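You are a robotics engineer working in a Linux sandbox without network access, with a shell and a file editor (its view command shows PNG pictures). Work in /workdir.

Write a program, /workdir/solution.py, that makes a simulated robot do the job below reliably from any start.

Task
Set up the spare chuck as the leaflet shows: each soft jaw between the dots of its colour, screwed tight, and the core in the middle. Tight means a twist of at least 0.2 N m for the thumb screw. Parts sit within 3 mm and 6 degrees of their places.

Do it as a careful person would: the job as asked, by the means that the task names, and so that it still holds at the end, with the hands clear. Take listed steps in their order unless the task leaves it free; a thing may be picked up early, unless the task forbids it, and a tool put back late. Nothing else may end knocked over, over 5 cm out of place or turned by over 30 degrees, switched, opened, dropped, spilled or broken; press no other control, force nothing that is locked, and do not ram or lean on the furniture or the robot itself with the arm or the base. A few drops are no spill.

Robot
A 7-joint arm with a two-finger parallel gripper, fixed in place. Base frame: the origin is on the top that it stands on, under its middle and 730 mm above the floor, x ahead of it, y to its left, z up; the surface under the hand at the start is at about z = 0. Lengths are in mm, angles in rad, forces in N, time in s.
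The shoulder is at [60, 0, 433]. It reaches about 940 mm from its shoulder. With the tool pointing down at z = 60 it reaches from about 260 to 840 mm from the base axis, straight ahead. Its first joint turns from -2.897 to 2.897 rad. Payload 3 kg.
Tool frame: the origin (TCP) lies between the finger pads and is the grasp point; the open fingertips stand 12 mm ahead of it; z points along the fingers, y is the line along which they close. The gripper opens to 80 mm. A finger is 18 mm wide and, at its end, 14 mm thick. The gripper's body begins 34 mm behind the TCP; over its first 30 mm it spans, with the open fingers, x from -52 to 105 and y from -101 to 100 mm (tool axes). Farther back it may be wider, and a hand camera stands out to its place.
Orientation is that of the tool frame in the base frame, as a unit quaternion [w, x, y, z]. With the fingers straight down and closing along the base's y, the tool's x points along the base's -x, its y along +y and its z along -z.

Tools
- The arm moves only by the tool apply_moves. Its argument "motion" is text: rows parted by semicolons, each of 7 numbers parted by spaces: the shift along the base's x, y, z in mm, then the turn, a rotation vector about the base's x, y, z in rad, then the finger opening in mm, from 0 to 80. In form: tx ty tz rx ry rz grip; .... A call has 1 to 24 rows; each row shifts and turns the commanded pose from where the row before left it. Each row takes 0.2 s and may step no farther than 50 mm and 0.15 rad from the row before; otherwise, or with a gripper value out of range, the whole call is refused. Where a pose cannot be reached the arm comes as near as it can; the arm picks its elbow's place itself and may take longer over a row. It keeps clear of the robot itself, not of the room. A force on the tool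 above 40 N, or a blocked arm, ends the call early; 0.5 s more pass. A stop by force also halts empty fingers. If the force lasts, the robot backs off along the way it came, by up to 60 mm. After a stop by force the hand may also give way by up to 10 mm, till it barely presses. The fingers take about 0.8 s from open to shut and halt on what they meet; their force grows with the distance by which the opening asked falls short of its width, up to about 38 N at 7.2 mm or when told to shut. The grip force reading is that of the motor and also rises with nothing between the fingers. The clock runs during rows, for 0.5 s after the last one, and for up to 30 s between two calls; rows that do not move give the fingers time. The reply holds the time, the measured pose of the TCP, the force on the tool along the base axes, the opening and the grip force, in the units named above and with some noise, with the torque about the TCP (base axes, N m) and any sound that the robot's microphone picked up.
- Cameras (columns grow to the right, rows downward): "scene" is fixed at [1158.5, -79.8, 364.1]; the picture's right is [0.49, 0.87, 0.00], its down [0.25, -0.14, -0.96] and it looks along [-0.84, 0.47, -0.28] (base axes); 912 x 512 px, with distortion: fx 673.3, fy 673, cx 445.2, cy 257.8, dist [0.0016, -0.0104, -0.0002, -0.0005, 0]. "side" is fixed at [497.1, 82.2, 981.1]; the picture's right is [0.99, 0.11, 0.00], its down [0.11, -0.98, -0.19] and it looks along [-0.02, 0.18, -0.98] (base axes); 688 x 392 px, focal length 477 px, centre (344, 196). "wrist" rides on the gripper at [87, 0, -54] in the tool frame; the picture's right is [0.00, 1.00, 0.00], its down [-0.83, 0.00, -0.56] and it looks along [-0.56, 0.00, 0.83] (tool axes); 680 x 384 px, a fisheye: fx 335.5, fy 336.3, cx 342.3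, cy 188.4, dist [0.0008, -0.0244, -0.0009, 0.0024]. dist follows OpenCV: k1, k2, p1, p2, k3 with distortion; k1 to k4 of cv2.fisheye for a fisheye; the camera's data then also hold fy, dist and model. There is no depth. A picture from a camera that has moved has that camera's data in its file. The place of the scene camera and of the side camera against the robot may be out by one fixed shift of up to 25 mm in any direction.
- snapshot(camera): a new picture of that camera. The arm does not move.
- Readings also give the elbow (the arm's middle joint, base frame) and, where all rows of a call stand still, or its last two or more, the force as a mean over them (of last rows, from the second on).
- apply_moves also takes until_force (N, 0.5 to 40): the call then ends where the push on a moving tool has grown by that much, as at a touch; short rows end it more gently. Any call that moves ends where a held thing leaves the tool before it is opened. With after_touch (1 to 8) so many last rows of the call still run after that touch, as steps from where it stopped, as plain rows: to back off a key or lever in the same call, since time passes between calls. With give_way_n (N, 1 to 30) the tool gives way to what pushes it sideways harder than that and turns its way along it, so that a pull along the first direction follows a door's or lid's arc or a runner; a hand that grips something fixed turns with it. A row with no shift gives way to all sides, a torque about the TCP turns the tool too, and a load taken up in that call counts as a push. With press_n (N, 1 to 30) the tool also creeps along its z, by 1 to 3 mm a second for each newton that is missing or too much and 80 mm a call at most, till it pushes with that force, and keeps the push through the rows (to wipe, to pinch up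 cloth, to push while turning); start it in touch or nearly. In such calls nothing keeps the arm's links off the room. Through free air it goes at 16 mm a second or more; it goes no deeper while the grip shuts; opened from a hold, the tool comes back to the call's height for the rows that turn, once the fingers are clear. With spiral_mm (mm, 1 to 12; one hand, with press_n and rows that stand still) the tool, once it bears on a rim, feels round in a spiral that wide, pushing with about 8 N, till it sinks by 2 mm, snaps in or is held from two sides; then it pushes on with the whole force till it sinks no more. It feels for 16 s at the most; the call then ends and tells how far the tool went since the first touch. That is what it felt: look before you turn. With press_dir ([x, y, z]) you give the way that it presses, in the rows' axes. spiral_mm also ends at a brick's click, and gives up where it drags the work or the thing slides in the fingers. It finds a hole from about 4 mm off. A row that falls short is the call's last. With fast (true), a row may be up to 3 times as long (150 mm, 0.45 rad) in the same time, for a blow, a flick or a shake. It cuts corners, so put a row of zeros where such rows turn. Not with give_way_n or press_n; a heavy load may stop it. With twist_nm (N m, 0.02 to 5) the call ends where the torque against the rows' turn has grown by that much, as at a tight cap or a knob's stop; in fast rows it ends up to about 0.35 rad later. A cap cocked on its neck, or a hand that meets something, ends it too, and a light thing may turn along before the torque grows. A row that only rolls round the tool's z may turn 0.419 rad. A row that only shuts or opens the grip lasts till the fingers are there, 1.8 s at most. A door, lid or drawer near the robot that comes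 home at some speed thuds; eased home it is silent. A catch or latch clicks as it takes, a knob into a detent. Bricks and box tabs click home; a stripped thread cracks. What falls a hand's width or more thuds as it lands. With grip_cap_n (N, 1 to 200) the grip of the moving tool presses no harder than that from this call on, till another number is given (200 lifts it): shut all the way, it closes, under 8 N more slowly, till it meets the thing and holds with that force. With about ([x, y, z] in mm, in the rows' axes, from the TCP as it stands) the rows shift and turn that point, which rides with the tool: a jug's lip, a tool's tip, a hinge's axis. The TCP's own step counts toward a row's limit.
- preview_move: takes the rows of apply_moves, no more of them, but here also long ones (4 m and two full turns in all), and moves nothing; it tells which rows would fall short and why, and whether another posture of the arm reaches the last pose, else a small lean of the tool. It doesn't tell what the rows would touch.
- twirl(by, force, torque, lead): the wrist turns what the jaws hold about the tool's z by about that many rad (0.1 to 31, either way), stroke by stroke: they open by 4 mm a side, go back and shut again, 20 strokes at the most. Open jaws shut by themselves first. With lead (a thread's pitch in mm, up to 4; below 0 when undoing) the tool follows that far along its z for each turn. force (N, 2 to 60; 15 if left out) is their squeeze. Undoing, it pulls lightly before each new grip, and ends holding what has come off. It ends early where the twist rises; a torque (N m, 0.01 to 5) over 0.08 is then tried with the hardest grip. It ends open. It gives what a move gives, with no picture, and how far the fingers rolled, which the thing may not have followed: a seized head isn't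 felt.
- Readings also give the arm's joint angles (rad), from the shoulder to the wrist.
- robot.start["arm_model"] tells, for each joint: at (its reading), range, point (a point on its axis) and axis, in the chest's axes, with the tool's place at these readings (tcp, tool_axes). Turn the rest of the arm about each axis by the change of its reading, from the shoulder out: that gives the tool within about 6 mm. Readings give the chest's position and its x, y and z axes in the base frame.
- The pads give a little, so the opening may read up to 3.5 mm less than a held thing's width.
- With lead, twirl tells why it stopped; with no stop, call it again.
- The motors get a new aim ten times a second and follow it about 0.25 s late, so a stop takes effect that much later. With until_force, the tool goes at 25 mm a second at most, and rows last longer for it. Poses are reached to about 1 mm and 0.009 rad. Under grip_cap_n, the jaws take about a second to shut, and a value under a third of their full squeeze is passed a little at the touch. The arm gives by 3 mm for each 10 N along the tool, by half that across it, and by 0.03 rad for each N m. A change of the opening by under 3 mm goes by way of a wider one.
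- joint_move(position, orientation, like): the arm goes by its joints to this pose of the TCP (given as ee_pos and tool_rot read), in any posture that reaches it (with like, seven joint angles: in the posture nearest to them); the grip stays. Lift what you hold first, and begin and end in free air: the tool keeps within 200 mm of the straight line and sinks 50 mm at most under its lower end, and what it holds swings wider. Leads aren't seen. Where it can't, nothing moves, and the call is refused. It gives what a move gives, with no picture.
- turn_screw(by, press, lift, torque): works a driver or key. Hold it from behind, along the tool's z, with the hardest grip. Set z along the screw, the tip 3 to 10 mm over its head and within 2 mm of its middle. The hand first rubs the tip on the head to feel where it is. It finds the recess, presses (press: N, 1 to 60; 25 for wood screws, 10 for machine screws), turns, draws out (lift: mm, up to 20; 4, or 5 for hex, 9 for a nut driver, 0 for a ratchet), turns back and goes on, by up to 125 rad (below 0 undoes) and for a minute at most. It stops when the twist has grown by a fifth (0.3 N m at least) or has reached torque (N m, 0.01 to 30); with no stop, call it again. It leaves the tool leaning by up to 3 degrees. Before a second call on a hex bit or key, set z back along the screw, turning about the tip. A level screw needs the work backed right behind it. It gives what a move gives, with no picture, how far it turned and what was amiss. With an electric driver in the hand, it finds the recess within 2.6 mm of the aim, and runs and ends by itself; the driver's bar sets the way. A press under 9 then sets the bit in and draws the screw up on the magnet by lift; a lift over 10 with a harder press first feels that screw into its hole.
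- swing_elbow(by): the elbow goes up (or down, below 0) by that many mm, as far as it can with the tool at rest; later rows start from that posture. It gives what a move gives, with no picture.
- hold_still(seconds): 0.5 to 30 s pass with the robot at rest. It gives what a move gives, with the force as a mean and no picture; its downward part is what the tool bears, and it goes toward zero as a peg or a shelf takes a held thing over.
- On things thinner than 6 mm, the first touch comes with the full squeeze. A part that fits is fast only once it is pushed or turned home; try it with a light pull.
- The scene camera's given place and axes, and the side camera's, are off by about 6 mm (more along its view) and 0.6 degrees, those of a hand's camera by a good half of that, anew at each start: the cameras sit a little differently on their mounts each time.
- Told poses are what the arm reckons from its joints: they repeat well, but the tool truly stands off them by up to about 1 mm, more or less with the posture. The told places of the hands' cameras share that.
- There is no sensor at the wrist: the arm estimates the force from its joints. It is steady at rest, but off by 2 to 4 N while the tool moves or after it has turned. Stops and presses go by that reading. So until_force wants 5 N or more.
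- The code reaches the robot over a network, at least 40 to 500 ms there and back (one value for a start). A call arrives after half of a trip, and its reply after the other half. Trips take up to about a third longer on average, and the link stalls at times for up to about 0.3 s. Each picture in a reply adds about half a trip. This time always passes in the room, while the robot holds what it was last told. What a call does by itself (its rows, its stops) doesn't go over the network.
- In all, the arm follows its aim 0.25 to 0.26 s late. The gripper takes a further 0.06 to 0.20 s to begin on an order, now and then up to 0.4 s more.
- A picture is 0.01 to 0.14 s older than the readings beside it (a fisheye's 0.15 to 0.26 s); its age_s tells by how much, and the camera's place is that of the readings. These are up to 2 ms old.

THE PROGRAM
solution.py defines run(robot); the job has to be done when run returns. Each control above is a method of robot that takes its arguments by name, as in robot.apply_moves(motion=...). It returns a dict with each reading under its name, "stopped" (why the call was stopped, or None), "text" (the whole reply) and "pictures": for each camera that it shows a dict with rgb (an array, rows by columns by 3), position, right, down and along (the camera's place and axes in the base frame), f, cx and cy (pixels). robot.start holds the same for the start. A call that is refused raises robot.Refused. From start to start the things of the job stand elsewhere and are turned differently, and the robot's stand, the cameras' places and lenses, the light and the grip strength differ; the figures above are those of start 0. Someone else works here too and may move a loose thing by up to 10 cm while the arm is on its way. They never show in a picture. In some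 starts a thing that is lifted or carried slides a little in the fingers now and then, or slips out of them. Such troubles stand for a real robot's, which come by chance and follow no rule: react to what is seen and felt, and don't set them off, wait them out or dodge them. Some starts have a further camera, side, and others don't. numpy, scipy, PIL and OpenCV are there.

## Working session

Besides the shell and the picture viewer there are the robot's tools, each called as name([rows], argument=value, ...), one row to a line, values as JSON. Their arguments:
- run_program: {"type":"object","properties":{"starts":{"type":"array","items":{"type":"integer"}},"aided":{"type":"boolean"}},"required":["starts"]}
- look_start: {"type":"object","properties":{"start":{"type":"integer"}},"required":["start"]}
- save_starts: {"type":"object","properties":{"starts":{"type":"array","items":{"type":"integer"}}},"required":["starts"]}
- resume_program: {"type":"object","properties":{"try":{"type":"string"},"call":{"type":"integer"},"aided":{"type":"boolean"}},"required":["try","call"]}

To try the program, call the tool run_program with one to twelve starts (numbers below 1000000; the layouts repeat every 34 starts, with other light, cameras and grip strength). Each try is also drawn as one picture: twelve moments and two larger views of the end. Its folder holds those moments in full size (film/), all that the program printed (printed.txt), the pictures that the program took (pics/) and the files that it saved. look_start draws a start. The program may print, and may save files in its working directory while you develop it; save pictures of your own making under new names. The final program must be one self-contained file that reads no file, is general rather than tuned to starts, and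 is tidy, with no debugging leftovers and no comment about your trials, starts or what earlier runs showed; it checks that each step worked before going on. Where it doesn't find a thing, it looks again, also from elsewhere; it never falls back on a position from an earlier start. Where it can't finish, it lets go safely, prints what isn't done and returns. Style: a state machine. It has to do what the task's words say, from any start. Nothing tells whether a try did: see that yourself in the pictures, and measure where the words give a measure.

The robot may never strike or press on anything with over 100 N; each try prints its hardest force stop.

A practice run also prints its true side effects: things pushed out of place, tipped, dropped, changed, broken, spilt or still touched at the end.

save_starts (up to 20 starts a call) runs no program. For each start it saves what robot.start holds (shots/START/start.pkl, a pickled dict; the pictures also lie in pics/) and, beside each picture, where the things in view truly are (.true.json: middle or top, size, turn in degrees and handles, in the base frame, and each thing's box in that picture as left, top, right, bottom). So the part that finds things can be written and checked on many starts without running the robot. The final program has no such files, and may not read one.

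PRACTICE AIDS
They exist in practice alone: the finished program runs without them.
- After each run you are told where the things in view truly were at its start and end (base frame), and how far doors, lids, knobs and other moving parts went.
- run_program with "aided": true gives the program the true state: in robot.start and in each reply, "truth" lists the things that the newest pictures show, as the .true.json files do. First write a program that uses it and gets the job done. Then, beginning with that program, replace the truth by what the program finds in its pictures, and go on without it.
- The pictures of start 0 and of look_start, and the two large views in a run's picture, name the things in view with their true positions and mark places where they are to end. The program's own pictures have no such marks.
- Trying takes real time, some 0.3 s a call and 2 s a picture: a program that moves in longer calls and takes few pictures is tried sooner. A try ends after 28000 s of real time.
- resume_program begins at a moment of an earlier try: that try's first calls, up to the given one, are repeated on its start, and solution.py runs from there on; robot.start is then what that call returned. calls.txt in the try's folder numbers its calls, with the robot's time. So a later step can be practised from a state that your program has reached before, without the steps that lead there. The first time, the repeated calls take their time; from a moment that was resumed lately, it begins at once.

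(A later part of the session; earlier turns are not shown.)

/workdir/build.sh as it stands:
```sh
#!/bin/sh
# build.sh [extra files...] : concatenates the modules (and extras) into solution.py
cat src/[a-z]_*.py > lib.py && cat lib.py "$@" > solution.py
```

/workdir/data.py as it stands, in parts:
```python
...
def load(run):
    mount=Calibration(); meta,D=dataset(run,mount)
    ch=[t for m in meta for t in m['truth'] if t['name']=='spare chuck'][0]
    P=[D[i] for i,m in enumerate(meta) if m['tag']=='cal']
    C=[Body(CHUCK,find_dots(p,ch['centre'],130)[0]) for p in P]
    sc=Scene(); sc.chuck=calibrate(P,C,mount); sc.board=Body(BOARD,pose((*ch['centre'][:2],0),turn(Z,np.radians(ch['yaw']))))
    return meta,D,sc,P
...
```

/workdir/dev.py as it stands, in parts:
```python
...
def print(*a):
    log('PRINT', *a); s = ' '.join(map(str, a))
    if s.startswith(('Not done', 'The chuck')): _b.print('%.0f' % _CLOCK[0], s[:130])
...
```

View /workdir/pics/eg.png

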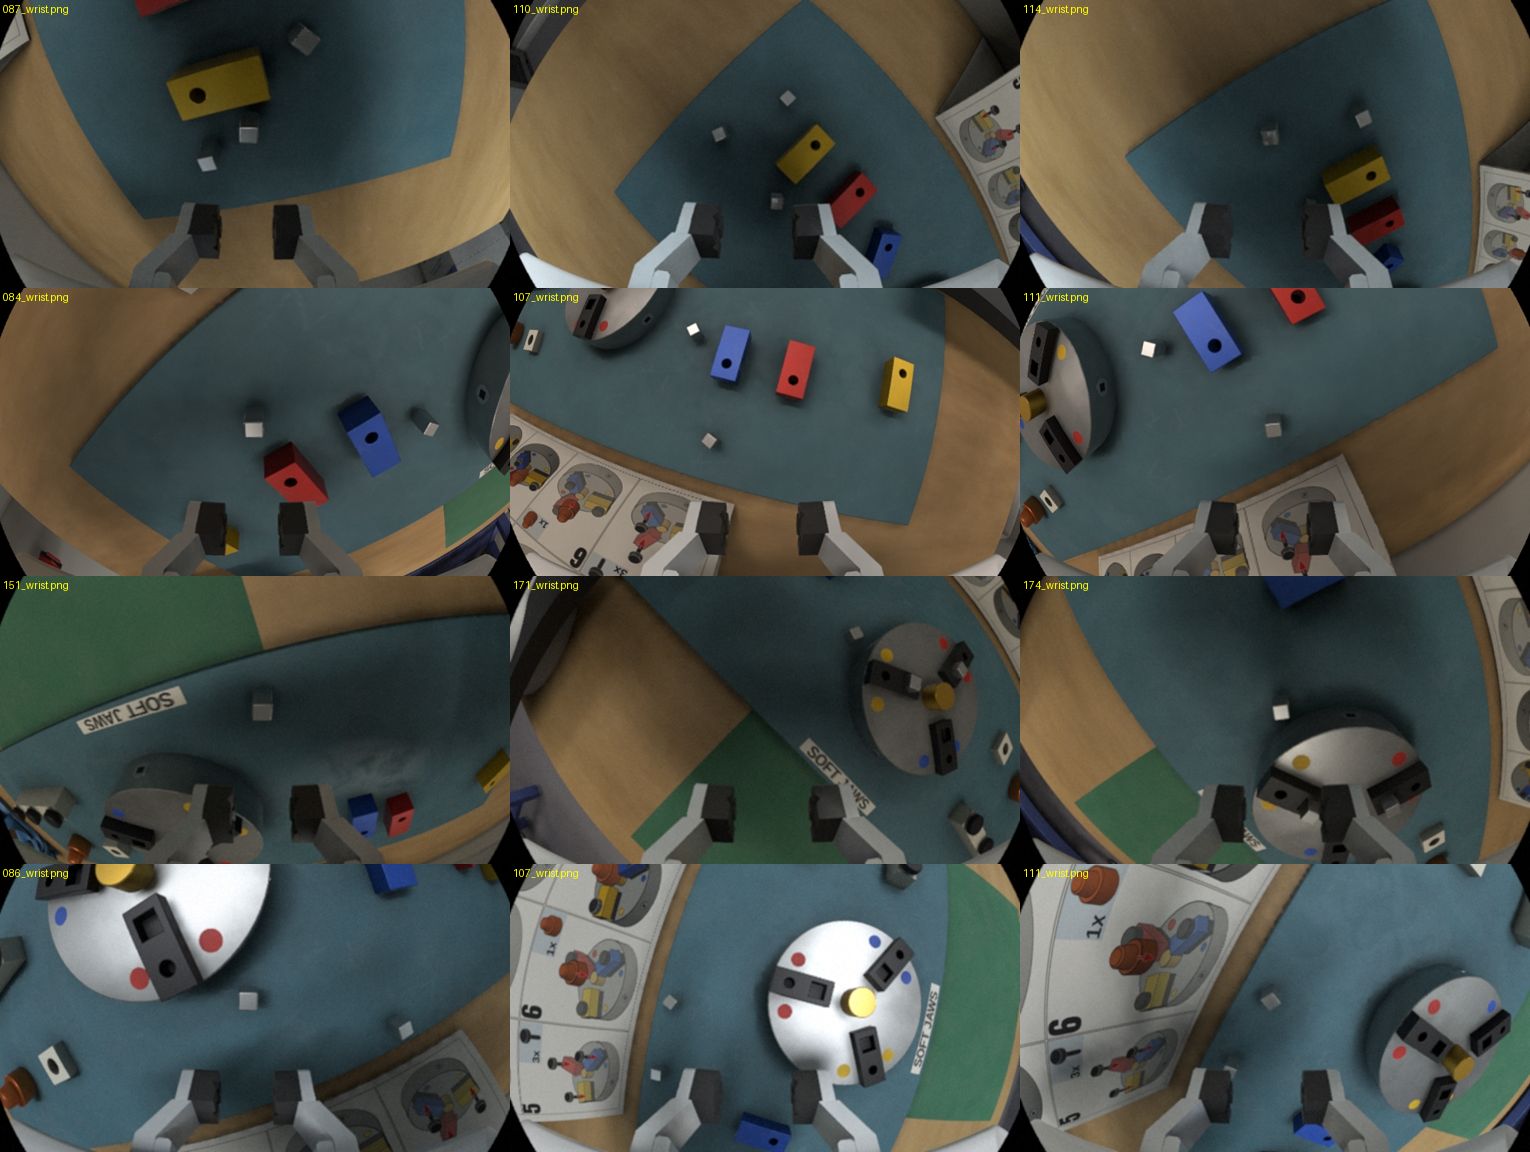

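```bash
cd /workdir; cat > wind.py <<'EOF'
"""wind-up of each screw: true end yaw minus its yaw when put in (true start yaw + the hand's turn)"""
import glob,os,json,sys,numpy as np
def check(run,screws):
    d=f'runs/{run}'
    pics=sorted(glob.glob(d+'/pics/*_wrist.json'),key=lambda f:int(os.path.basename(f).split('_')[0]))[1:]
    T=[]
    s=np.radians(34.2)
    for f in pics:
        j=json.load(open(f)); R=np.c_[j['right'],j['down'],j['along']]@np.c_[(0,1,0),(-np.cos(s),0,-np.sin(s)),(-np.sin(s),0,np.cos(s))].T
        T.append((R,np.array(j['position'])-R@(86.6,0,-53.2)))
    res=[]
    for x,y,a,ex,ey,b in screws:
        found=None
        for (R,p),(R2,p2) in zip(T,T[1:]):
            v=np.array([x,y,51])-p; off=np.linalg.norm(v-(v@R[:,2])*R[:,2])
            if off<7 and 30<v@R[:,2]<130 and np.hypot(p2[0]-ex,p2[1]-ey)<25:
                D=R2@R.T; found=(b-a-np.degrees(np.arctan2(D[1,0],D[0,0]))+180)%360-180
        res.append('?' if found is None else round(found))
    print(run,res)
A=[(640,250,0),(705,250,0),(770,250,0)]
def z(s,e): return [a+b for a,b in zip(s,e)]
if __name__=='__main__':
    print('controls')
    B=[(290,-64,-135),(244,-110,-135),(198,-156,-135)]
    check('033_start228',z(B,[(454,87,86),(379,13,145),(481,-16,106)]))
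    check('033_start229',z(B,[(454,87,-156),(379,12,-144),(481,-15,111)]))
    check('033_start232',z([(266,244,-162),(250,195,-90),(250,130,-90)],[(351,429,-97),(260,482,-126),(260,377,-98)]))
    print('fixed file')
    check('035_start240',z([(210,-250,-180),(159,-267,81),(80,-250,-180)],[(433,-260,-159),(327,-259,122),(379,-351,38)]))
    check('035_start241',z(A,[(470,350,-51),(522,259,-64),(417,259,-17)]))
    check('035_start242',z(A,[(417,259,-40),(470,351,-46),(523,259,-3)]))
    check('035_start243',z(A,[(470,350,-45),(522,258,-65),(417,259,0)]))
    check('035_start244',z(A,[(470,350,-64),(522,259,-62),(417,259,-8)]))
    check('035_start245',z(A,[(471,350,-67),(523,258,-70),(417,259,-1)]))
    check('035_start246',z(A,[(417,259,7),(523,259,-45),(470,350,-30)]))
    check('035_start247',z(A,[(417,259,-13),(523,259,-68),(470,351,-43)]))
    check('035_start248',z([(638,266,118)]+A[1:],[(523,259,118),(470,351,-47),(417,259,-6)]))
    check('035_start249',z(A[:2]+[(765,231,-101)],[(417,259,-49),(523,259,-66),(470,350,-142)]))
    check('035_start250',z([(690,200,0),(755,200,0),(820,200,0)],[(520,300,-52),(572,208,-69),(466,209,-37)]))
    check('035_start251',z(A[:2]+[(850,226,89)],[(470,350,-47),(523,259,-77),(417,259,-152)]))
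EOF
python3 wind.py
```

```text
controls
033_start228 [-149, -23, -23]
033_start229 [-19, -20, -17]
033_start232 [85, -21, -20]
fixed file
035_start240 [-38, -19, -16]
035_start241 [-15, -19, -27]
035_start242 [-22, -15, -17]
035_start243 [-15, -20, -27]
035_start244 [-19, -17, -21]
035_start245 [-22, -25, -17]
035_start246 [-22, -15, -13]
035_start247 [-23, -23, -19]
035_start248 [-15, -17, -19]
035_start249 [-18, -19, -24]
035_start250 [-22, -23, -20]
035_start251 [-17, -31, '?']
```

```bash
cd /workdir; cat > solution.py <<'EOF'
def run(robot):
    print(robot.start['text'][-500:])
EOF
```

```text
(no output)
```

resume_program(try="035_start240", call=115)

```text
start 240: the program ran to its end; ended at 171 s after 0 calls; force stops 0; side effects: soft tenon2 is still touched; picture: runs/036_start240/film.png
truly, at the start (base frame, mm): depth stop middle [274.0, -458.0, 28.0], turned -27.0 degrees; tenon block middle [729.0, -373.0, 19.0], turned 179.0 degrees; red soft jaw middle [615.0, -348.0, 20.0], turned -90.0 degrees; tenon block middle [666.0, -296.0, 19.0], turned -49.0 degrees; yellow soft jaw middle [680.0, -348.0, 20.0], turned -90.0 degrees; tenon block middle [714.0, -340.0, 19.0], turned 162.0 degrees; blue soft jaw middle [536.0, -333.0, 20.0], turned -57.0 degrees; round mould core middle [110.0, -370.0, 35.0], turned 180.0 degrees; thumb screw middle [210.0, -250.0, 33.0], turned -180.0 degrees; thumb screw middle [159.0, -267.0, 33.0], turned 81.0 degrees; thumb screw middle [80.0, -250.0, 33.0], turned -180.0 degrees; spare chuck middle [380.0, -290.0, 35.0], turned 180.0 degrees; chuck kit board middle [380.0, -320.0, 21.0], turned 180.0 degrees
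truly, at the end (base frame, mm): depth stop middle [380.0, -290.0, 52.0], turned 64.0 degrees; tenon block middle [729.0, -373.0, 19.0], turned 179.0 degrees; red soft jaw middle [615.0, -348.0, 20.0], turned -90.0 degrees; tenon block middle [666.0, -296.0, 19.0], turned -49.0 degrees; yellow soft jaw middle [680.0, -348.0, 20.0], turned -90.0 degrees; tenon block middle [348.0, -272.0, 63.0], turned 60.0 degrees; blue soft jaw middle [536.0, -333.0, 20.0], turned -57.0 degrees; round mould core middle [110.0, -370.0, 35.0], turned 180.0 degrees; thumb screw middle [210.0, -250.0, 33.0], turned 180.0 degrees; thumb screw middle [159.0, -267.0, 33.0], turned 82.0 degrees; thumb screw middle [80.0, -250.0, 33.0], turned 180.0 degrees; spare chuck middle [380.0, -290.0, 35.0], turned -180.0 degrees; chuck kit board middle [380.0, -320.0, 21.0], turned 180.0 degrees; chuck leaflet middle [380.0, -593.0, 133.0], turned 180.0 degrees
ce: [-0.02, 0.55, 4.58]
torque: [0.12, 0.15, -0.04]
width: 11.0
grasp_force: 41.4
joint angles: [-0.744, 0.511, -0.007, 2.635, 0.03, 0.0, -0.255]
elbow: [227.1, -154.0, 668.1]
joints allow a turn about the tool's z of: [3.316, -4.363]
the tool went since the first touch: [-2.2, 1.0, -9.9]
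chest position: [0.1, 0.0, 432.8]
chest axes: [[1.0, 0.0, 0.0], [0.0, 1.0, 0.0], [0.0, 0.0, 1.0]]
stopped in row 5: it sank and bears again, or is held from two sides; the commanded pose is now the measured one
```

```bash
cd /workdir; ./build.sh; md5sum solution.py final_v3.py
```

```text
dad686b3c7a998888a9ddc43812fc50f  solution.py
dad686b3c7a998888a9ddc43812fc50f  final_v3.py
```

run_program(starts=[252,253,254,255,256,257,258,259,260,261,262,263], aided=false)

```text
start 252: the program ran to its end; ended at 1318 s after 443 calls; force stops 0; side effects: none; picture: runs/037_start252/film.png
truly, at the start (base frame, mm): depth stop middle [407.0, 426.0, 28.0], turned 138.0 degrees; tenon block middle [602.0, 388.0, 19.0], turned -104.0 degrees; red soft jaw middle [235.0, 348.0, 20.0], turned 90.0 degrees; tenon block middle [248.0, 436.0, 19.0], turned 25.0 degrees; yellow soft jaw middle [72.0, 350.0, 20.0], turned -165.0 degrees; tenon block middle [129.0, 275.0, 19.0], turned 107.0 degrees; blue soft jaw middle [293.0, 343.0, 20.0], turned -114.0 degrees; round mould core middle [740.0, 370.0, 35.0], turned 0.0 degrees; thumb screw middle [640.0, 250.0, 33.0], turned 0.0 degrees; thumb screw middle [710.0, 232.0, 33.0], turned -178.0 degrees; thumb screw middle [770.0, 250.0, 33.0], turned 0.0 degrees; spare chuck middle [470.0, 290.0, 35.0], turned 0.0 degrees; chuck kit board middle [470.0, 320.0, 21.0], turned 0.0 degrees
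truly, at the end (base frame, mm): depth stop middle [470.0, 289.0, 52.0], turned -153.0 degrees; tenon block middle [502.0, 271.0, 63.0], turned -120.0 degrees; red soft jaw middle [470.0, 338.0, 74.0], turned 90.0 degrees; tenon block middle [438.0, 271.0, 63.0], turned 120.0 degrees; yellow soft jaw middle [427.0, 265.0, 74.0], turned -150.0 degrees; tenon block middle [470.0, 326.0, 63.0], turned -90.0 degrees; blue soft jaw middle [512.0, 266.0, 74.0], turned -30.0 degrees; round mould core middle [470.0, 290.0, 98.0], turned -103.0 degrees; thumb screw middle [417.0, 259.0, 77.0], turned 6.0 degrees; thumb screw middle [522.0, 259.0, 77.0], turned -147.0 degrees; thumb screw middle [470.0, 351.0, 77.0], turned -47.0 degrees; spare chuck middle [470.0, 290.0, 35.0], turned 0.0 degrees; chuck kit board middle [470.0, 320.0, 21.0], turned 0.0 degrees; chuck leaflet middle [482.0, 603.0, 133.0], turned 0.0 degrees
depth stop: in place
tenon block at yellow: in place
tenon block at red: in place
tenon block at blue: in place
red soft jaw: in place
yellow soft jaw: in place
blue soft jaw: in place
thumb screw at blue: in place
thumb screw at blue: tight
thumb screw at red: in place
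thumb screw at red: tight
thumb screw at yellow: in place
thumb screw at yellow: tight
core: in place
The chuck is set up.

start 253: the program ran to its end; ended at 1209 s after 509 calls; force stops 0; side effects: none; picture: runs/037_start253/film.png
truly, at the start (base frame, mm): depth stop middle [590.0, 412.0, 28.0], turned -44.0 degrees; tenon block middle [74.0, 222.0, 19.0], turned 41.0 degrees; red soft jaw middle [233.0, 361.0, 20.0], turned 128.0 degrees; tenon block middle [320.0, 137.0, 6.0], turned -91.0 degrees; yellow soft jaw middle [75.0, 339.0, 20.0], turned 47.0 degrees; tenon block middle [413.0, 440.0, 19.0], turned 97.0 degrees; blue soft jaw middle [300.0, 348.0, 20.0], turned 90.0 degrees; round mould core middle [740.0, 370.0, 35.0], turned 0.0 degrees; thumb screw middle [640.0, 250.0, 33.0], turned 0.0 degrees; thumb screw middle [705.0, 250.0, 33.0], turned 0.0 degrees; thumb screw middle [770.0, 250.0, 33.0], turned 0.0 degrees; chuck leaflet middle [490.0, 602.0, 133.0], turned 0.0 degrees; spare chuck middle [470.0, 290.0, 35.0], turned 0.0 degrees; chuck kit board middle [470.0, 320.0, 21.0], turned 0.0 degrees
truly, at the end (base frame, mm): depth stop middle [470.0, 289.0, 52.0], turned -61.0 degrees; red soft jaw middle [470.0, 339.0, 74.0], turned 90.0 degrees; tenon block middle [502.0, 271.0, 63.0], turned -31.0 degrees; yellow soft jaw middle [428.0, 265.0, 74.0], turned -150.0 degrees; tenon block middle [438.0, 271.0, 63.0], turned -150.0 degrees; blue soft jaw middle [512.0, 265.0, 74.0], turned -31.0 degrees; round mould core middle [470.0, 289.0, 98.0], turned 2.0 degrees; thumb screw middle [470.0, 350.0, 77.0], turned -45.0 degrees; thumb screw middle [417.0, 259.0, 77.0], turned 26.0 degrees; thumb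 screw middle [523.0, 259.0, 77.0], turned 22.0 degrees; spare chuck middle [470.0, 289.0, 35.0], turned 0.0 degrees; chuck kit board middle [470.0, 320.0, 21.0], turned 0.0 degrees; chuck leaflet middle [490.0, 602.0, 133.0], turned 0.0 degrees
depth stop: in place
tenon block at blue: in place
tenon block at yellow: in place
pick: the fingers are 0 mm apart, not on the tenon block
tenon block at red: in place
red soft jaw: in place
blue soft jaw: in place
yellow soft jaw: in place
thumb screw at yellow: in place
thumb screw at yellow: tight
thumb screw at blue: in place
thumb screw at blue: tight
thumb screw at red: in place
thumb screw at red: tight
core: in place
The chuck is set up.

start 254: the program ran to its end; ended at 1507 s after 477 calls; force stops 0; side effects: none; picture: runs/037_start254/film.png
truly, at the start (base frame, mm): depth stop middle [474.0, 452.0, 28.0], turned 44.0 degrees; tenon block middle [146.0, 439.0, 19.0], turned 112.0 degrees; red soft jaw middle [223.0, 342.0, 20.0], turned 55.0 degrees; tenon block middle [191.0, 265.0, 19.0], turned 98.0 degrees; yellow soft jaw middle [128.0, 356.0, 20.0], turned 173.0 degrees; tenon block middle [106.0, 420.0, 19.0], turned -86.0 degrees; blue soft jaw middle [300.0, 348.0, 20.0], turned 90.0 degrees; round mould core middle [740.0, 370.0, 35.0], turned 0.0 degrees; thumb screw middle [640.0, 250.0, 33.0], turned 0.0 degrees; thumb screw middle [705.0, 250.0, 33.0], turned 0.0 degrees; thumb screw middle [850.0, 210.0, 32.0], turned 173.0 degrees; spare chuck middle [470.0, 290.0, 35.0], turned 0.0 degrees; chuck kit board middle [470.0, 320.0, 21.0], turned 0.0 degrees; chuck leaflet middle [470.0, 593.0, 133.0], turned 0.0 degrees
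truly, at the end (base frame, mm): depth stop middle [470.0, 289.0, 52.0], turned 43.0 degrees; tenon block middle [438.0, 271.0, 63.0], turned 120.0 degrees; red soft jaw middle [471.0, 339.0, 74.0], turned 90.0 degrees; tenon block middle [502.0, 271.0, 63.0], turned 60.0 degrees; yellow soft jaw middle [427.0, 264.0, 74.0], turned -150.0 degrees; tenon block middle [470.0, 326.0, 63.0], turned 180.0 degrees; blue soft jaw middle [513.0, 265.0, 74.0], turned -30.0 degrees; round mould core middle [470.0, 290.0, 98.0], turned 134.0 degrees; thumb screw middle [470.0, 350.0, 77.0], turned -54.0 degrees; thumb screw middle [523.0, 259.0, 77.0], turned -64.0 degrees; thumb screw middle [417.0, 259.0, 77.0], turned -127.0 degrees; spare chuck middle [470.0, 289.0, 35.0], turned 0.0 degrees; chuck kit board middle [470.0, 320.0, 21.0], turned 0.0 degrees; chuck leaflet middle [470.0, 593.0, 133.0], turned 0.0 degrees
depth stop: in place
tenon block at blue: in place
tenon block at yellow: in place
tenon block at red: in place
red soft jaw: in place
yellow soft jaw: in place
blue soft jaw: in place
thumb screw at blue: in place
thumb screw at blue: tight
thumb screw at red: in place
thumb screw at red: tight
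thumb screw at yellow: in place
thumb screw at yellow: tight
core: in place
The chuck is set up.

start 255: the program ran to its end; ended at 1154 s after 425 calls; force stops 0; side effects: none; picture: runs/037_start255/film.png
truly, at the start (base frame, mm): depth stop middle [637.0, 84.0, 28.0], turned -110.0 degrees; tenon block middle [517.0, 294.0, 19.0], turned -82.0 degrees; red soft jaw middle [335.0, 248.0, 20.0], turned 90.0 degrees; tenon block middle [231.0, 87.0, 19.0], turned 171.0 degrees; yellow soft jaw middle [218.0, 245.0, 20.0], turned -76.0 degrees; tenon block middle [290.0, 335.0, 19.0], turned 96.0 degrees; blue soft jaw middle [401.0, 233.0, 20.0], turned 164.0 degrees; round mould core middle [840.0, 270.0, 35.0], turned 0.0 degrees; thumb screw middle [740.0, 150.0, 33.0], turned 0.0 degrees; thumb screw middle [805.0, 150.0, 33.0], turned 0.0 degrees; thumb screw middle [870.0, 150.0, 33.0], turned 0.0 degrees; spare chuck middle [570.0, 190.0, 35.0], turned 0.0 degrees; chuck kit board middle [570.0, 220.0, 21.0], turned 0.0 degrees; chuck leaflet middle [570.0, 492.0, 133.0], turned 0.0 degrees
truly, at the end (base frame, mm): depth stop middle [570.0, 189.0, 52.0], turned -98.0 degrees; red soft jaw middle [571.0, 239.0, 74.0], turned 90.0 degrees; tenon block middle [538.0, 171.0, 63.0], turned -150.0 degrees; yellow soft jaw middle [527.0, 165.0, 74.0], turned -152.0 degrees; tenon block middle [570.0, 226.0, 63.0], turned 0.0 degrees; blue soft jaw middle [613.0, 165.0, 74.0], turned -30.0 degrees; round mould core middle [570.0, 190.0, 98.0], turned -105.0 degrees; thumb screw middle [570.0, 250.0, 77.0], turned -62.0 degrees; thumb screw middle [623.0, 159.0, 77.0], turned -64.0 degrees; thumb screw middle [517.0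, 159.0, 77.0], turned -59.0 degrees; spare chuck middle [570.0, 189.0, 35.0], turned 0.0 degrees; chuck kit board middle [570.0, 220.0, 21.0], turned 0.0 degrees; chuck leaflet middle [570.0, 492.0, 133.0], turned 0.0 degrees
depth stop: in place
tenon block at blue: in place
tenon block at red: in place
tenon block at yellow: in place
red soft jaw: in place
yellow soft jaw: in place
blue soft jaw: in place
thumb screw at blue: in place
thumb screw at blue: tight
thumb screw at red: in place
thumb screw at red: tight
thumb screw at yellow: in place
thumb screw at yellow: tight
core: in place
The chuck is set up.

start 256: the program ran to its end; ended at 1162 s after 462 calls; force stops 0; side effects: none; picture: runs/037_start256/film.png
truly, at the start (base frame, mm): depth stop middle [863.0, 248.0, 28.0], turned -102.0 degrees; tenon block middle [357.0, 144.0, 11.0], turned 12.0 degrees; red soft jaw middle [235.0, 348.0, 20.0], turned 90.0 degrees; tenon block middle [226.0, 437.0, 19.0], turned -156.0 degrees; yellow soft jaw middle [170.0, 348.0, 20.0], turned 90.0 degrees; tenon block middle [219.0, 230.0, 19.0], turned 20.0 degrees; blue soft jaw middle [300.0, 348.0, 20.0], turned 90.0 degrees; round mould core middle [740.0, 370.0, 35.0], turned 0.0 degrees; thumb screw middle [626.0, 267.0, 33.0], turned -171.0 degrees; thumb screw middle [705.0, 250.0, 33.0], turned 0.0 degrees; thumb screw middle [770.0, 250.0, 33.0], turned 0.0 degrees; spare chuck middle [470.0, 290.0, 35.0], turned 0.0 degrees
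truly, at the end (base frame, mm): depth stop middle [470.0, 289.0, 52.0], turned 156.0 degrees; tenon block middle [470.0, 326.0, 63.0], turned 0.0 degrees; red soft jaw middle [470.0, 338.0, 74.0], turned 90.0 degrees; tenon block middle [438.0, 271.0, 63.0], turned 120.0 degrees; yellow soft jaw middle [427.0, 265.0, 74.0], turned -150.0 degrees; tenon block middle [502.0, 271.0, 63.0], turned -31.0 degrees; blue soft jaw middle [513.0, 265.0, 74.0], turned -31.0 degrees; round mould core middle [470.0, 289.0, 98.0], turned -103.0 degrees; thumb screw middle [523.0, 259.0, 77.0], turned -175.0 degrees; thumb screw middle [470.0, 350.0, 77.0], turned -37.0 degrees; thumb screw middle [417.0, 259.0, 77.0], turned 8.0 degrees; spare chuck middle [470.0, 289.0, 35.0], turned 0.0 degrees; chuck kit board middle [470.0, 320.0, 21.0], turned 0.0 degrees; chuck leaflet middle [470.0, 593.0, 133.0], turned 0.0 degrees
depth stop: in place
tenon block at blue: in place
pick: the fingers are 0 mm apart, not on the tenon block
tenon block at yellow: in place
tenon block at red: in place
red soft jaw: in place
yellow soft jaw: in place
blue soft jaw: in place
insert: the thumb screw at blue does not go in
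insert: the thumb screw at blue does not go in
thumb screw at blue: in place
thumb screw at blue: tight
thumb screw at red: in place
thumb screw at red: tight
thumb screw at yellow: in place
thumb screw at yellow: tight
core: in place
The chuck is set up.

start 257: the program ran to its end; ended at 1268 s after 524 calls; force stops 0; side effects: none; picture: runs/037_start257/film.png
truly, at the start (base frame, mm): depth stop middle [336.0, -131.0, 28.0], turned -52.0 degrees; tenon block middle [449.0, 186.0, 19.0], turned -79.0 degrees; red soft jaw middle [633.0, 144.0, 20.0], turned -57.0 degrees; tenon block middle [492.0, -86.0, 19.0], turned -67.0 degrees; yellow soft jaw middle [748.0, 251.0, 20.0], turned 175.0 degrees; tenon block middle [578.0, -13.0, 19.0], turned -74.0 degrees; blue soft jaw middle [582.0, 104.0, 20.0], turned 118.0 degrees; round mould core middle [304.0, -219.0, 35.0], turned -135.0 degrees; thumb screw middle [290.0, -64.0, 33.0], turned -135.0 degrees; thumb screw middle [244.0, -110.0, 33.0], turned -135.0 degrees; thumb screw middle [198.0, -156.0, 33.0], turned -135.0 degrees; chuck leaflet middle [652.0, -186.0, 133.0], turned -135.0 degrees; chuck kit board middle [460.0, 7.0, 21.0], turned -135.0 degrees; spare chuck middle [438.0, 28.0, 35.0], turned -135.0 degrees; lens cloth middle [128.0, -428.0, 20.0], its own corners [[213.0, -470.0, 1.0], [120.0, -445.0, 1.0], [23.0, -340.0, 1.0], [145.0, -395.0, 31.0]], 16% lying open
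truly, at the end (base frame, mm): depth stop middle [438.0, 28.0, 52.0], turned -67.0 degrees; tenon block middle [464.0, 1.0, 63.0], turned -136.0 degrees; red soft jaw middle [472.0, -7.0, 74.0], turned -45.0 degrees; tenon block middle [448.0, 63.0, 63.0], turned -105.0 degrees; yellow soft jaw middle [451.0, 75.0, 74.0], turned 75.0 degrees; tenon block middle [402.0, 18.0, 63.0], turned 15.0 degrees; blue soft jaw middle [391.0, 15.0, 74.0], turned -165.0 degrees; round mould core middle [438.0, 27.0, 98.0], turned 105.0 degrees; thumb screw middle [454.0, 86.0, 77.0], turned 122.0 degrees; thumb screw middle [379.0, 12.0, 77.0], turned -145.0 degrees; thumb screw middle [481.0, -16.0, 77.0], turned 103.0 degrees; spare chuck middle [438.0, 28.0, 35.0], turned -135.0 degrees; chuck kit board middle [460.0, 7.0, 21.0], turned -135.0 degrees; chuck leaflet middle [653.0, -186.0, 133.0], turned -135.0 degrees
depth stop: in place
tenon block at yellow: in place
tenon block at red: in place
tenon block at blue: in place
red soft jaw: in place
yellow soft jaw: in place
blue soft jaw: in place
thumb screw at blue: in place
thumb screw at blue: tight
thumb screw at yellow: in place
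thumb screw at yellow: tight
thumb screw at red: in place
thumb screw at red: tight
insert: a move was stopped: the held thing left the tool; the commanded pose is now the measured one
insert: a move was stopped: the held thing left the tool; the commanded pose is now the measured one
core: in place
The chuck is set up.

start 258: the program ran to its end; ended at 1198 s after 521 calls; force stops 0; side effects: none; picture: runs/037_start258/film.png
truly, at the start (base frame, mm): depth stop middle [691.0, 14.0, 12.0], turned 180.0 degrees; tenon block middle [543.0, 361.0, 19.0], turned -89.0 degrees; red soft jaw middle [335.0, 248.0, 20.0], turned 90.0 degrees; tenon block middle [217.0, 86.0, 19.0], turned 156.0 degrees; yellow soft jaw middle [259.0, 265.0, 20.0], turned 170.0 degrees; tenon block middle [419.0, 40.0, 6.0], turned -178.0 degrees; blue soft jaw middle [416.0, 249.0, 20.0], turned 75.0 degrees; round mould core middle [827.0, 272.0, 35.0], turned 72.0 degrees; thumb screw middle [740.0, 150.0, 33.0], turned 0.0 degrees; thumb screw middle [805.0, 150.0, 33.0], turned 0.0 degrees; thumb screw middle [857.0, 167.0, 33.0], turned -67.0 degrees; chuck leaflet middle [570.0, 492.0, 133.0], turned 0.0 degrees; spare chuck middle [570.0, 190.0, 35.0], turned 0.0 degrees; chuck kit board middle [570.0, 220.0, 21.0], turned 0.0 degrees
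truly, at the end (base frame, mm): depth stop middle [570.0, 189.0, 52.0], turned 91.0 degrees; tenon block middle [570.0, 226.0, 63.0], turned -90.0 degrees; red soft jaw middle [570.0, 239.0, 74.0], turned 90.0 degrees; tenon block middle [538.0, 172.0, 63.0], turned -150.0 degrees; yellow soft jaw middle [527.0, 166.0, 74.0], turned -150.0 degrees; tenon block middle [602.0, 171.0, 63.0], turned 60.0 degrees; blue soft jaw middle [612.0, 165.0, 74.0], turned -31.0 degrees; round mould core middle [570.0, 190.0, 98.0], turned -33.0 degrees; thumb screw middle [570.0, 251.0, 77.0], turned -47.0 degrees; thumb screw middle [517.0, 159.0, 77.0], turned -35.0 degrees; thumb screw middle [623.0, 159.0, 77.0], turned -104.0 degrees; spare chuck middle [570.0, 190.0, 35.0], turned 0.0 degrees; chuck kit board middle [570.0, 220.0, 21.0], turned 0.0 degrees; chuck leaflet middle [570.0, 492.0, 133.0], turned 0.0 degrees
insert: a move was stopped: the held thing left the tool; the commanded pose is now the measured one
insert: a move was stopped: the held thing left the tool; the commanded pose is now the measured one
depth stop: in place
tenon block at blue: in place
tenon block at red: in place
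tenon block at yellow: in place
red soft jaw: in place
yellow soft jaw: in place
blue soft jaw: in place
thumb screw at blue: in place
thumb screw at blue: tight
thumb screw at red: in place
thumb screw at red: tight
thumb screw at yellow: in place
thumb screw at yellow: tight
core: in place
The chuck is set up.

start 259: the program ran to its end; ended at 1120 s after 456 calls; force stops 0; side effects: none; picture: runs/037_start259/film.png
truly, at the start (base frame, mm): depth stop middle [417.0, 89.0, 28.0], turned 42.0 degrees; tenon block middle [273.0, 527.0, 19.0], turned 140.0 degrees; red soft jaw middle [330.0, 679.0, 20.0], turned 23.0 degrees; tenon block middle [381.0, 533.0, 19.0], turned -84.0 degrees; yellow soft jaw middle [344.0, 766.0, 20.0], turned -125.0 degrees; tenon block middle [186.0, 718.0, 19.0], turned 133.0 degrees; blue soft jaw middle [348.0, 600.0, 20.0], turned 0.0 degrees; round mould core middle [369.0, 175.0, 35.0], turned -148.0 degrees; thumb screw middle [250.0, 260.0, 33.0], turned -90.0 degrees; thumb screw middle [232.0, 209.0, 33.0], turned -156.0 degrees; thumb screw middle [250.0, 130.0, 33.0], turned -90.0 degrees; lens cloth middle [393.0, -112.0, 20.0], its own corners [[483.0, -82.0, 1.0], [399.0, -130.0, 1.0], [257.0, -124.0, 1.0], [382.0, -77.0, 31.0]], 16% lying open; chuck leaflet middle [598.0, 416.0, 133.0], turned -91.0 degrees
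truly, at the end (base frame, mm): depth stop middle [291.0, 430.0, 52.0], turned 116.0 degrees; tenon block middle [272.0, 397.0, 63.0], turned -120.0 degrees; red soft jaw middle [340.0, 429.0, 74.0], turned 0.0 degrees; tenon block middle [327.0, 429.0, 63.0], turned 180.0 degrees; yellow soft jaw middle [266.0, 471.0, 74.0], turned 120.0 degrees; tenon block middle [272.0, 461.0, 63.0], turned 120.0 degrees; blue soft jaw middle [266.0, 387.0, 74.0], turned -120.0 degrees; round mould core middle [290.0, 429.0, 98.0], turned -88.0 degrees; thumb screw middle [260.0, 482.0, 77.0], turned -23.0 degrees; thumb screw middle [260.0, 377.0, 77.0], turned 53.0 degrees; thumb screw middle [351.0, 429.0, 77.0], turned 21.0 degrees; spare chuck middle [290.0, 430.0, 35.0], turned -90.0 degrees; chuck kit board middle [320.0, 430.0, 21.0], turned -90.0 degrees; chuck leaflet middle [598.0, 416.0, 133.0], turned -91.0 degrees
depth stop: in place
tenon block at yellow: in place
tenon block at red: in place
tenon block at blue: in place
red soft jaw: in place
yellow soft jaw: in place
blue soft jaw: in place
the thumb screw has slid in the fingers
thumb screw at blue: in place
thumb screw at blue: tight
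thumb screw at red: in place
thumb screw at red: tight
thumb screw at yellow: in place
thumb screw at yellow: tight
core: in place
The chuck is set up.

start 260: the program ran to its end; ended at 1097 s after 435 calls; force stops 0; side effects: none; picture: runs/037_start260/film.png
truly, at the start (base frame, mm): depth stop middle [771.0, 236.0, 28.0], turned 165.0 degrees; tenon block middle [265.0, -21.0, 19.0], turned 170.0 degrees; red soft jaw middle [335.0, 148.0, 20.0], turned 90.0 degrees; tenon block middle [473.0, 66.0, 19.0], turned 119.0 degrees; yellow soft jaw middle [281.0, 135.0, 20.0], turned 138.0 degrees; tenon block middle [363.0, 259.0, 19.0], turned -119.0 degrees; blue soft jaw middle [423.0, 137.0, 20.0], turned 24.0 degrees; round mould core middle [827.0, 161.0, 35.0], turned 132.0 degrees; thumb screw middle [740.0, 50.0, 33.0], turned 0.0 degrees; thumb screw middle [795.0, -85.0, 9.0], turned -7.0 degrees; thumb screw middle [870.0, 50.0, 33.0], turned 0.0 degrees; spare chuck middle [570.0, 90.0, 35.0], turned 0.0 degrees; chuck kit board middle [570.0, 120.0, 21.0], turned 0.0 degrees; chuck leaflet middle [570.0, 392.0, 133.0], turned 0.0 degrees
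truly, at the end (base frame, mm): depth stop middle [569.0, 89.0, 52.0], turned 132.0 degrees; tenon block middle [537.0, 71.0, 63.0], turned -151.0 degrees; red soft jaw middle [570.0, 138.0, 74.0], turned 89.0 degrees; tenon block middle [601.0, 70.0, 63.0], turned -120.0 degrees; yellow soft jaw middle [527.0, 65.0, 74.0], turned -151.0 degrees; tenon block middle [570.0, 126.0, 63.0], turned -91.0 degrees; blue soft jaw middle [612.0, 64.0, 74.0], turned -29.0 degrees; round mould core middle [569.0, 89.0, 98.0], turned 26.0 degrees; thumb screw middle [570.0, 150.0, 77.0], turned 36.0 degrees; thumb screw middle [516.0, 60.0, 77.0], turned 11.0 degrees; thumb screw middle [622.0, 58.0, 77.0], turned -39.0 degrees; spare chuck middle [569.0, 89.0, 35.0], turned -1.0 degrees; chuck kit board middle [570.0, 120.0, 21.0], turned 0.0 degrees; chuck leaflet middle [570.0, 392.0, 133.0], turned 0.0 degrees
depth stop: in place
tenon block at blue: in place
tenon block at red: in place
tenon block at yellow: in place
red soft jaw: in place
yellow soft jaw: in place
blue soft jaw: in place
thumb screw at yellow: in place
thumb screw at yellow: tight
thumb screw at red: in place
thumb screw at red: tight
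thumb screw at blue: in place
thumb screw at blue: tight
core: in place
The chuck is set up.

start 261: the program ran to its end; ended at 793 s after 344 calls; force stops 0; side effects: none; picture: runs/037_start261/film.png
truly, at the start (base frame, mm): depth stop middle [320.0, 79.0, 28.0], turned 78.0 degrees; tenon block middle [181.0, 282.0, 19.0], turned 101.0 degrees; red soft jaw middle [331.0, 672.0, 20.0], turned -9.0 degrees; tenon block middle [404.0, 608.0, 19.0], turned 176.0 degrees; yellow soft jaw middle [335.0, 777.0, 20.0], turned 74.0 degrees; tenon block middle [225.0, 814.0, 19.0], turned -165.0 degrees; blue soft jaw middle [338.0, 572.0, 20.0], turned -164.0 degrees; round mould core middle [373.0, 179.0, 35.0], turned 22.0 degrees; thumb screw middle [250.0, 260.0, 33.0], turned -90.0 degrees; thumb screw middle [250.0, 195.0, 33.0], turned -90.0 degrees; thumb screw middle [250.0, 130.0, 33.0], turned -90.0 degrees; chuck leaflet middle [593.0, 430.0, 133.0], turned -90.0 degrees; spare chuck middle [290.0, 430.0, 35.0], turned -90.0 degrees; chuck kit board middle [320.0, 430.0, 21.0], turned -90.0 degrees
truly, at the end (base frame, mm): depth stop middle [290.0, 430.0, 52.0], turned -7.0 degrees; tenon block middle [271.0, 462.0, 63.0], turned 30.0 degrees; red soft jaw middle [340.0, 431.0, 74.0], turned 0.0 degrees; tenon block middle [271.0, 398.0, 63.0], turned 150.0 degrees; yellow soft jaw middle [408.0, 795.0, 20.0], turned 81.0 degrees; tenon block middle [327.0, 430.0, 63.0], turned 90.0 degrees; blue soft jaw middle [266.0, 388.0, 74.0], turned -120.0 degrees; round mould core middle [373.0, 179.0, 35.0], turned 22.0 degrees; thumb screw middle [250.0, 260.0, 33.0], turned -90.0 degrees; thumb screw middle [250.0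, 195.0, 33.0], turned -90.0 degrees; thumb screw middle [250.0, 130.0, 33.0], turned -90.0 degrees; spare chuck middle [290.0, 430.0, 35.0], turned -90.0 degrees; chuck kit board middle [320.0, 430.0, 21.0], turned -90.0 degrees; chuck leaflet middle [593.0, 430.0, 133.0], turned -90.0 degrees
pick: lifting was stopped: stopped in row 9: the held thing left the tool; the commanded pose is now the measured one
depth stop: in place
tenon block at blue: in place
tenon block at yellow: in place
tenon block at red: in place
red soft jaw: in place
pick: the fingers are 0 mm apart, not on the yellow soft jaw
blue soft jaw: in place
choose: no way to take the yellow soft jaw as it was seen
choose: no way to take the yellow soft jaw as it was seen
choose: no way to take the yellow soft jaw as it was seen
choose: no way to take the yellow soft jaw as it was seen
choose: no way to take the yellow soft jaw as it was seen
choose: no way to take the yellow soft jaw as it was seen
choose: no way to take the yellow soft jaw as it was seen
choose: no way to take the yellow soft jaw as it was seen
choose: no way to take the yellow soft jaw as it was seen
choose: no way to take the yellow soft jaw as it was seen
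Not done: yellow soft jaw, thumb screw at red, thumb screw at yellow, thumb screw at blue, core

start 262: the program ran to its end; ended at 1047 s after 423 calls; force stops 0; side effects: none; picture: runs/037_start262/film.png
truly, at the start (base frame, mm): depth stop middle [240.0, -243.0, 28.0], turned 141.0 degrees; tenon block middle [678.0, 283.0, 19.0], turned -93.0 degrees; red soft jaw middle [646.0, 153.0, 20.0], turned -45.0 degrees; tenon block middle [718.0, 117.0, 19.0], turned -175.0 degrees; yellow soft jaw middle [754.0, 263.0, 20.0], turned 161.0 degrees; tenon block middle [478.0, 276.0, 11.0], turned 168.0 degrees; blue soft jaw middle [597.0, 84.0, 20.0], turned -59.0 degrees; round mould core middle [304.0, -219.0, 35.0], turned -135.0 degrees; thumb screw middle [290.0, -64.0, 33.0], turned -135.0 degrees; thumb screw middle [244.0, -110.0, 33.0], turned -135.0 degrees; thumb screw middle [198.0, -156.0, 33.0], turned -135.0 degrees; chuck leaflet middle [671.0, -175.0, 133.0], turned -135.0 degrees; spare chuck middle [438.0, 28.0, 35.0], turned -135.0 degrees; chuck kit board middle [460.0, 7.0, 21.0], turned -135.0 degrees
truly, at the end (base frame, mm): depth stop middle [438.0, 28.0, 52.0], turned 169.0 degrees; tenon block middle [402.0, 19.0, 63.0], turned -75.0 degrees; red soft jaw middle [474.0, -7.0, 74.0], turned -45.0 degrees; tenon block middle [464.0, 2.0, 63.0], turned -135.0 degrees; yellow soft jaw middle [451.0, 75.0, 74.0], turned 75.0 degrees; tenon block middle [448.0, 63.0, 63.0], turned 165.0 degrees; blue soft jaw middle [391.0, 15.0, 74.0], turned -165.0 degrees; round mould core middle [439.0, 29.0, 98.0], turned -29.0 degrees; thumb screw middle [454.0, 87.0, 77.0], turned -150.0 degrees; thumb screw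 middle [379.0, 12.0, 77.0], turned 148.0 degrees; thumb screw middle [481.0, -16.0, 77.0], turned 113.0 degrees; spare chuck middle [438.0, 28.0, 35.0], turned -135.0 degrees; chuck kit board middle [460.0, 7.0, 21.0], turned -135.0 degrees; chuck leaflet middle [671.0, -175.0, 133.0], turned -135.0 degrees
depth stop: in place
tenon block at yellow: in place
tenon block at red: in place
tenon block at blue: in place
red soft jaw: in place
yellow soft jaw: in place
blue soft jaw: in place
thumb screw at blue: in place
thumb screw at blue: tight
thumb screw at yellow: in place
thumb screw at yellow: tight
thumb screw at red: in place
thumb screw at red: tight
core: in place
The chuck is set up.

start 263: the program ran to its end; ended at 1036 s after 423 calls; force stops 0; side effects: none; picture: runs/037_start263/film.png
truly, at the start (base frame, mm): depth stop middle [354.0, -174.0, 28.0], turned -107.0 degrees; tenon block middle [648.0, 0.0, 19.0], turned 31.0 degrees; red soft jaw middle [650.0, 163.0, 20.0], turned -152.0 degrees; tenon block middle [552.0, 167.0, 19.0], turned 80.0 degrees; yellow soft jaw middle [692.0, 199.0, 20.0], turned -45.0 degrees; tenon block middle [748.0, 237.0, 19.0], turned -4.0 degrees; blue soft jaw middle [583.0, 72.0, 20.0], turned 79.0 degrees; round mould core middle [304.0, -219.0, 35.0], turned -135.0 degrees; thumb screw middle [290.0, -64.0, 33.0], turned -135.0 degrees; thumb screw middle [244.0, -110.0, 33.0], turned -135.0 degrees; thumb screw middle [198.0, -156.0, 33.0], turned -135.0 degrees; spare chuck middle [438.0, 28.0, 35.0], turned -135.0 degrees; chuck kit board middle [460.0, 7.0, 21.0], turned -135.0 degrees; chuck leaflet middle [652.0, -186.0, 133.0], turned -135.0 degrees
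truly, at the end (base frame, mm): depth stop middle [438.0, 28.0, 52.0], turned -123.0 degrees; tenon block middle [403.0, 19.0, 63.0], turned -75.0 degrees; red soft jaw middle [473.0, -8.0, 74.0], turned -45.0 degrees; tenon block middle [465.0, 2.0, 63.0], turned 45.0 degrees; yellow soft jaw middle [451.0, 75.0, 74.0], turned 75.0 degrees; tenon block middle [448.0, 63.0, 63.0], turned -15.0 degrees; blue soft jaw middle [391.0, 15.0, 74.0], turned -165.0 degrees; round mould core middle [438.0, 28.0, 98.0], turned -30.0 degrees; thumb screw middle [454.0, 87.0, 77.0], turned -146.0 degrees; thumb screw middle [379.0, 12.0, 77.0], turned -145.0 degrees; thumb screw middle [481.0, -16.0, 77.0], turned 113.0 degrees; spare chuck middle [438.0, 28.0, 35.0], turned -135.0 degrees; chuck kit board middle [460.0, 7.0, 21.0], turned -135.0 degrees; chuck leaflet middle [652.0, -186.0, 133.0], turned -135.0 degrees
depth stop: in place
tenon block at yellow: in place
tenon block at red: in place
tenon block at blue: in place
red soft jaw: in place
yellow soft jaw: in place
blue soft jaw: in place
thumb screw at blue: in place
thumb screw at blue: tight
thumb screw at yellow: in place
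thumb screw at yellow: tight
thumb screw at red: in place
thumb screw at red: tight
core: in place
The chuck is set up.
```

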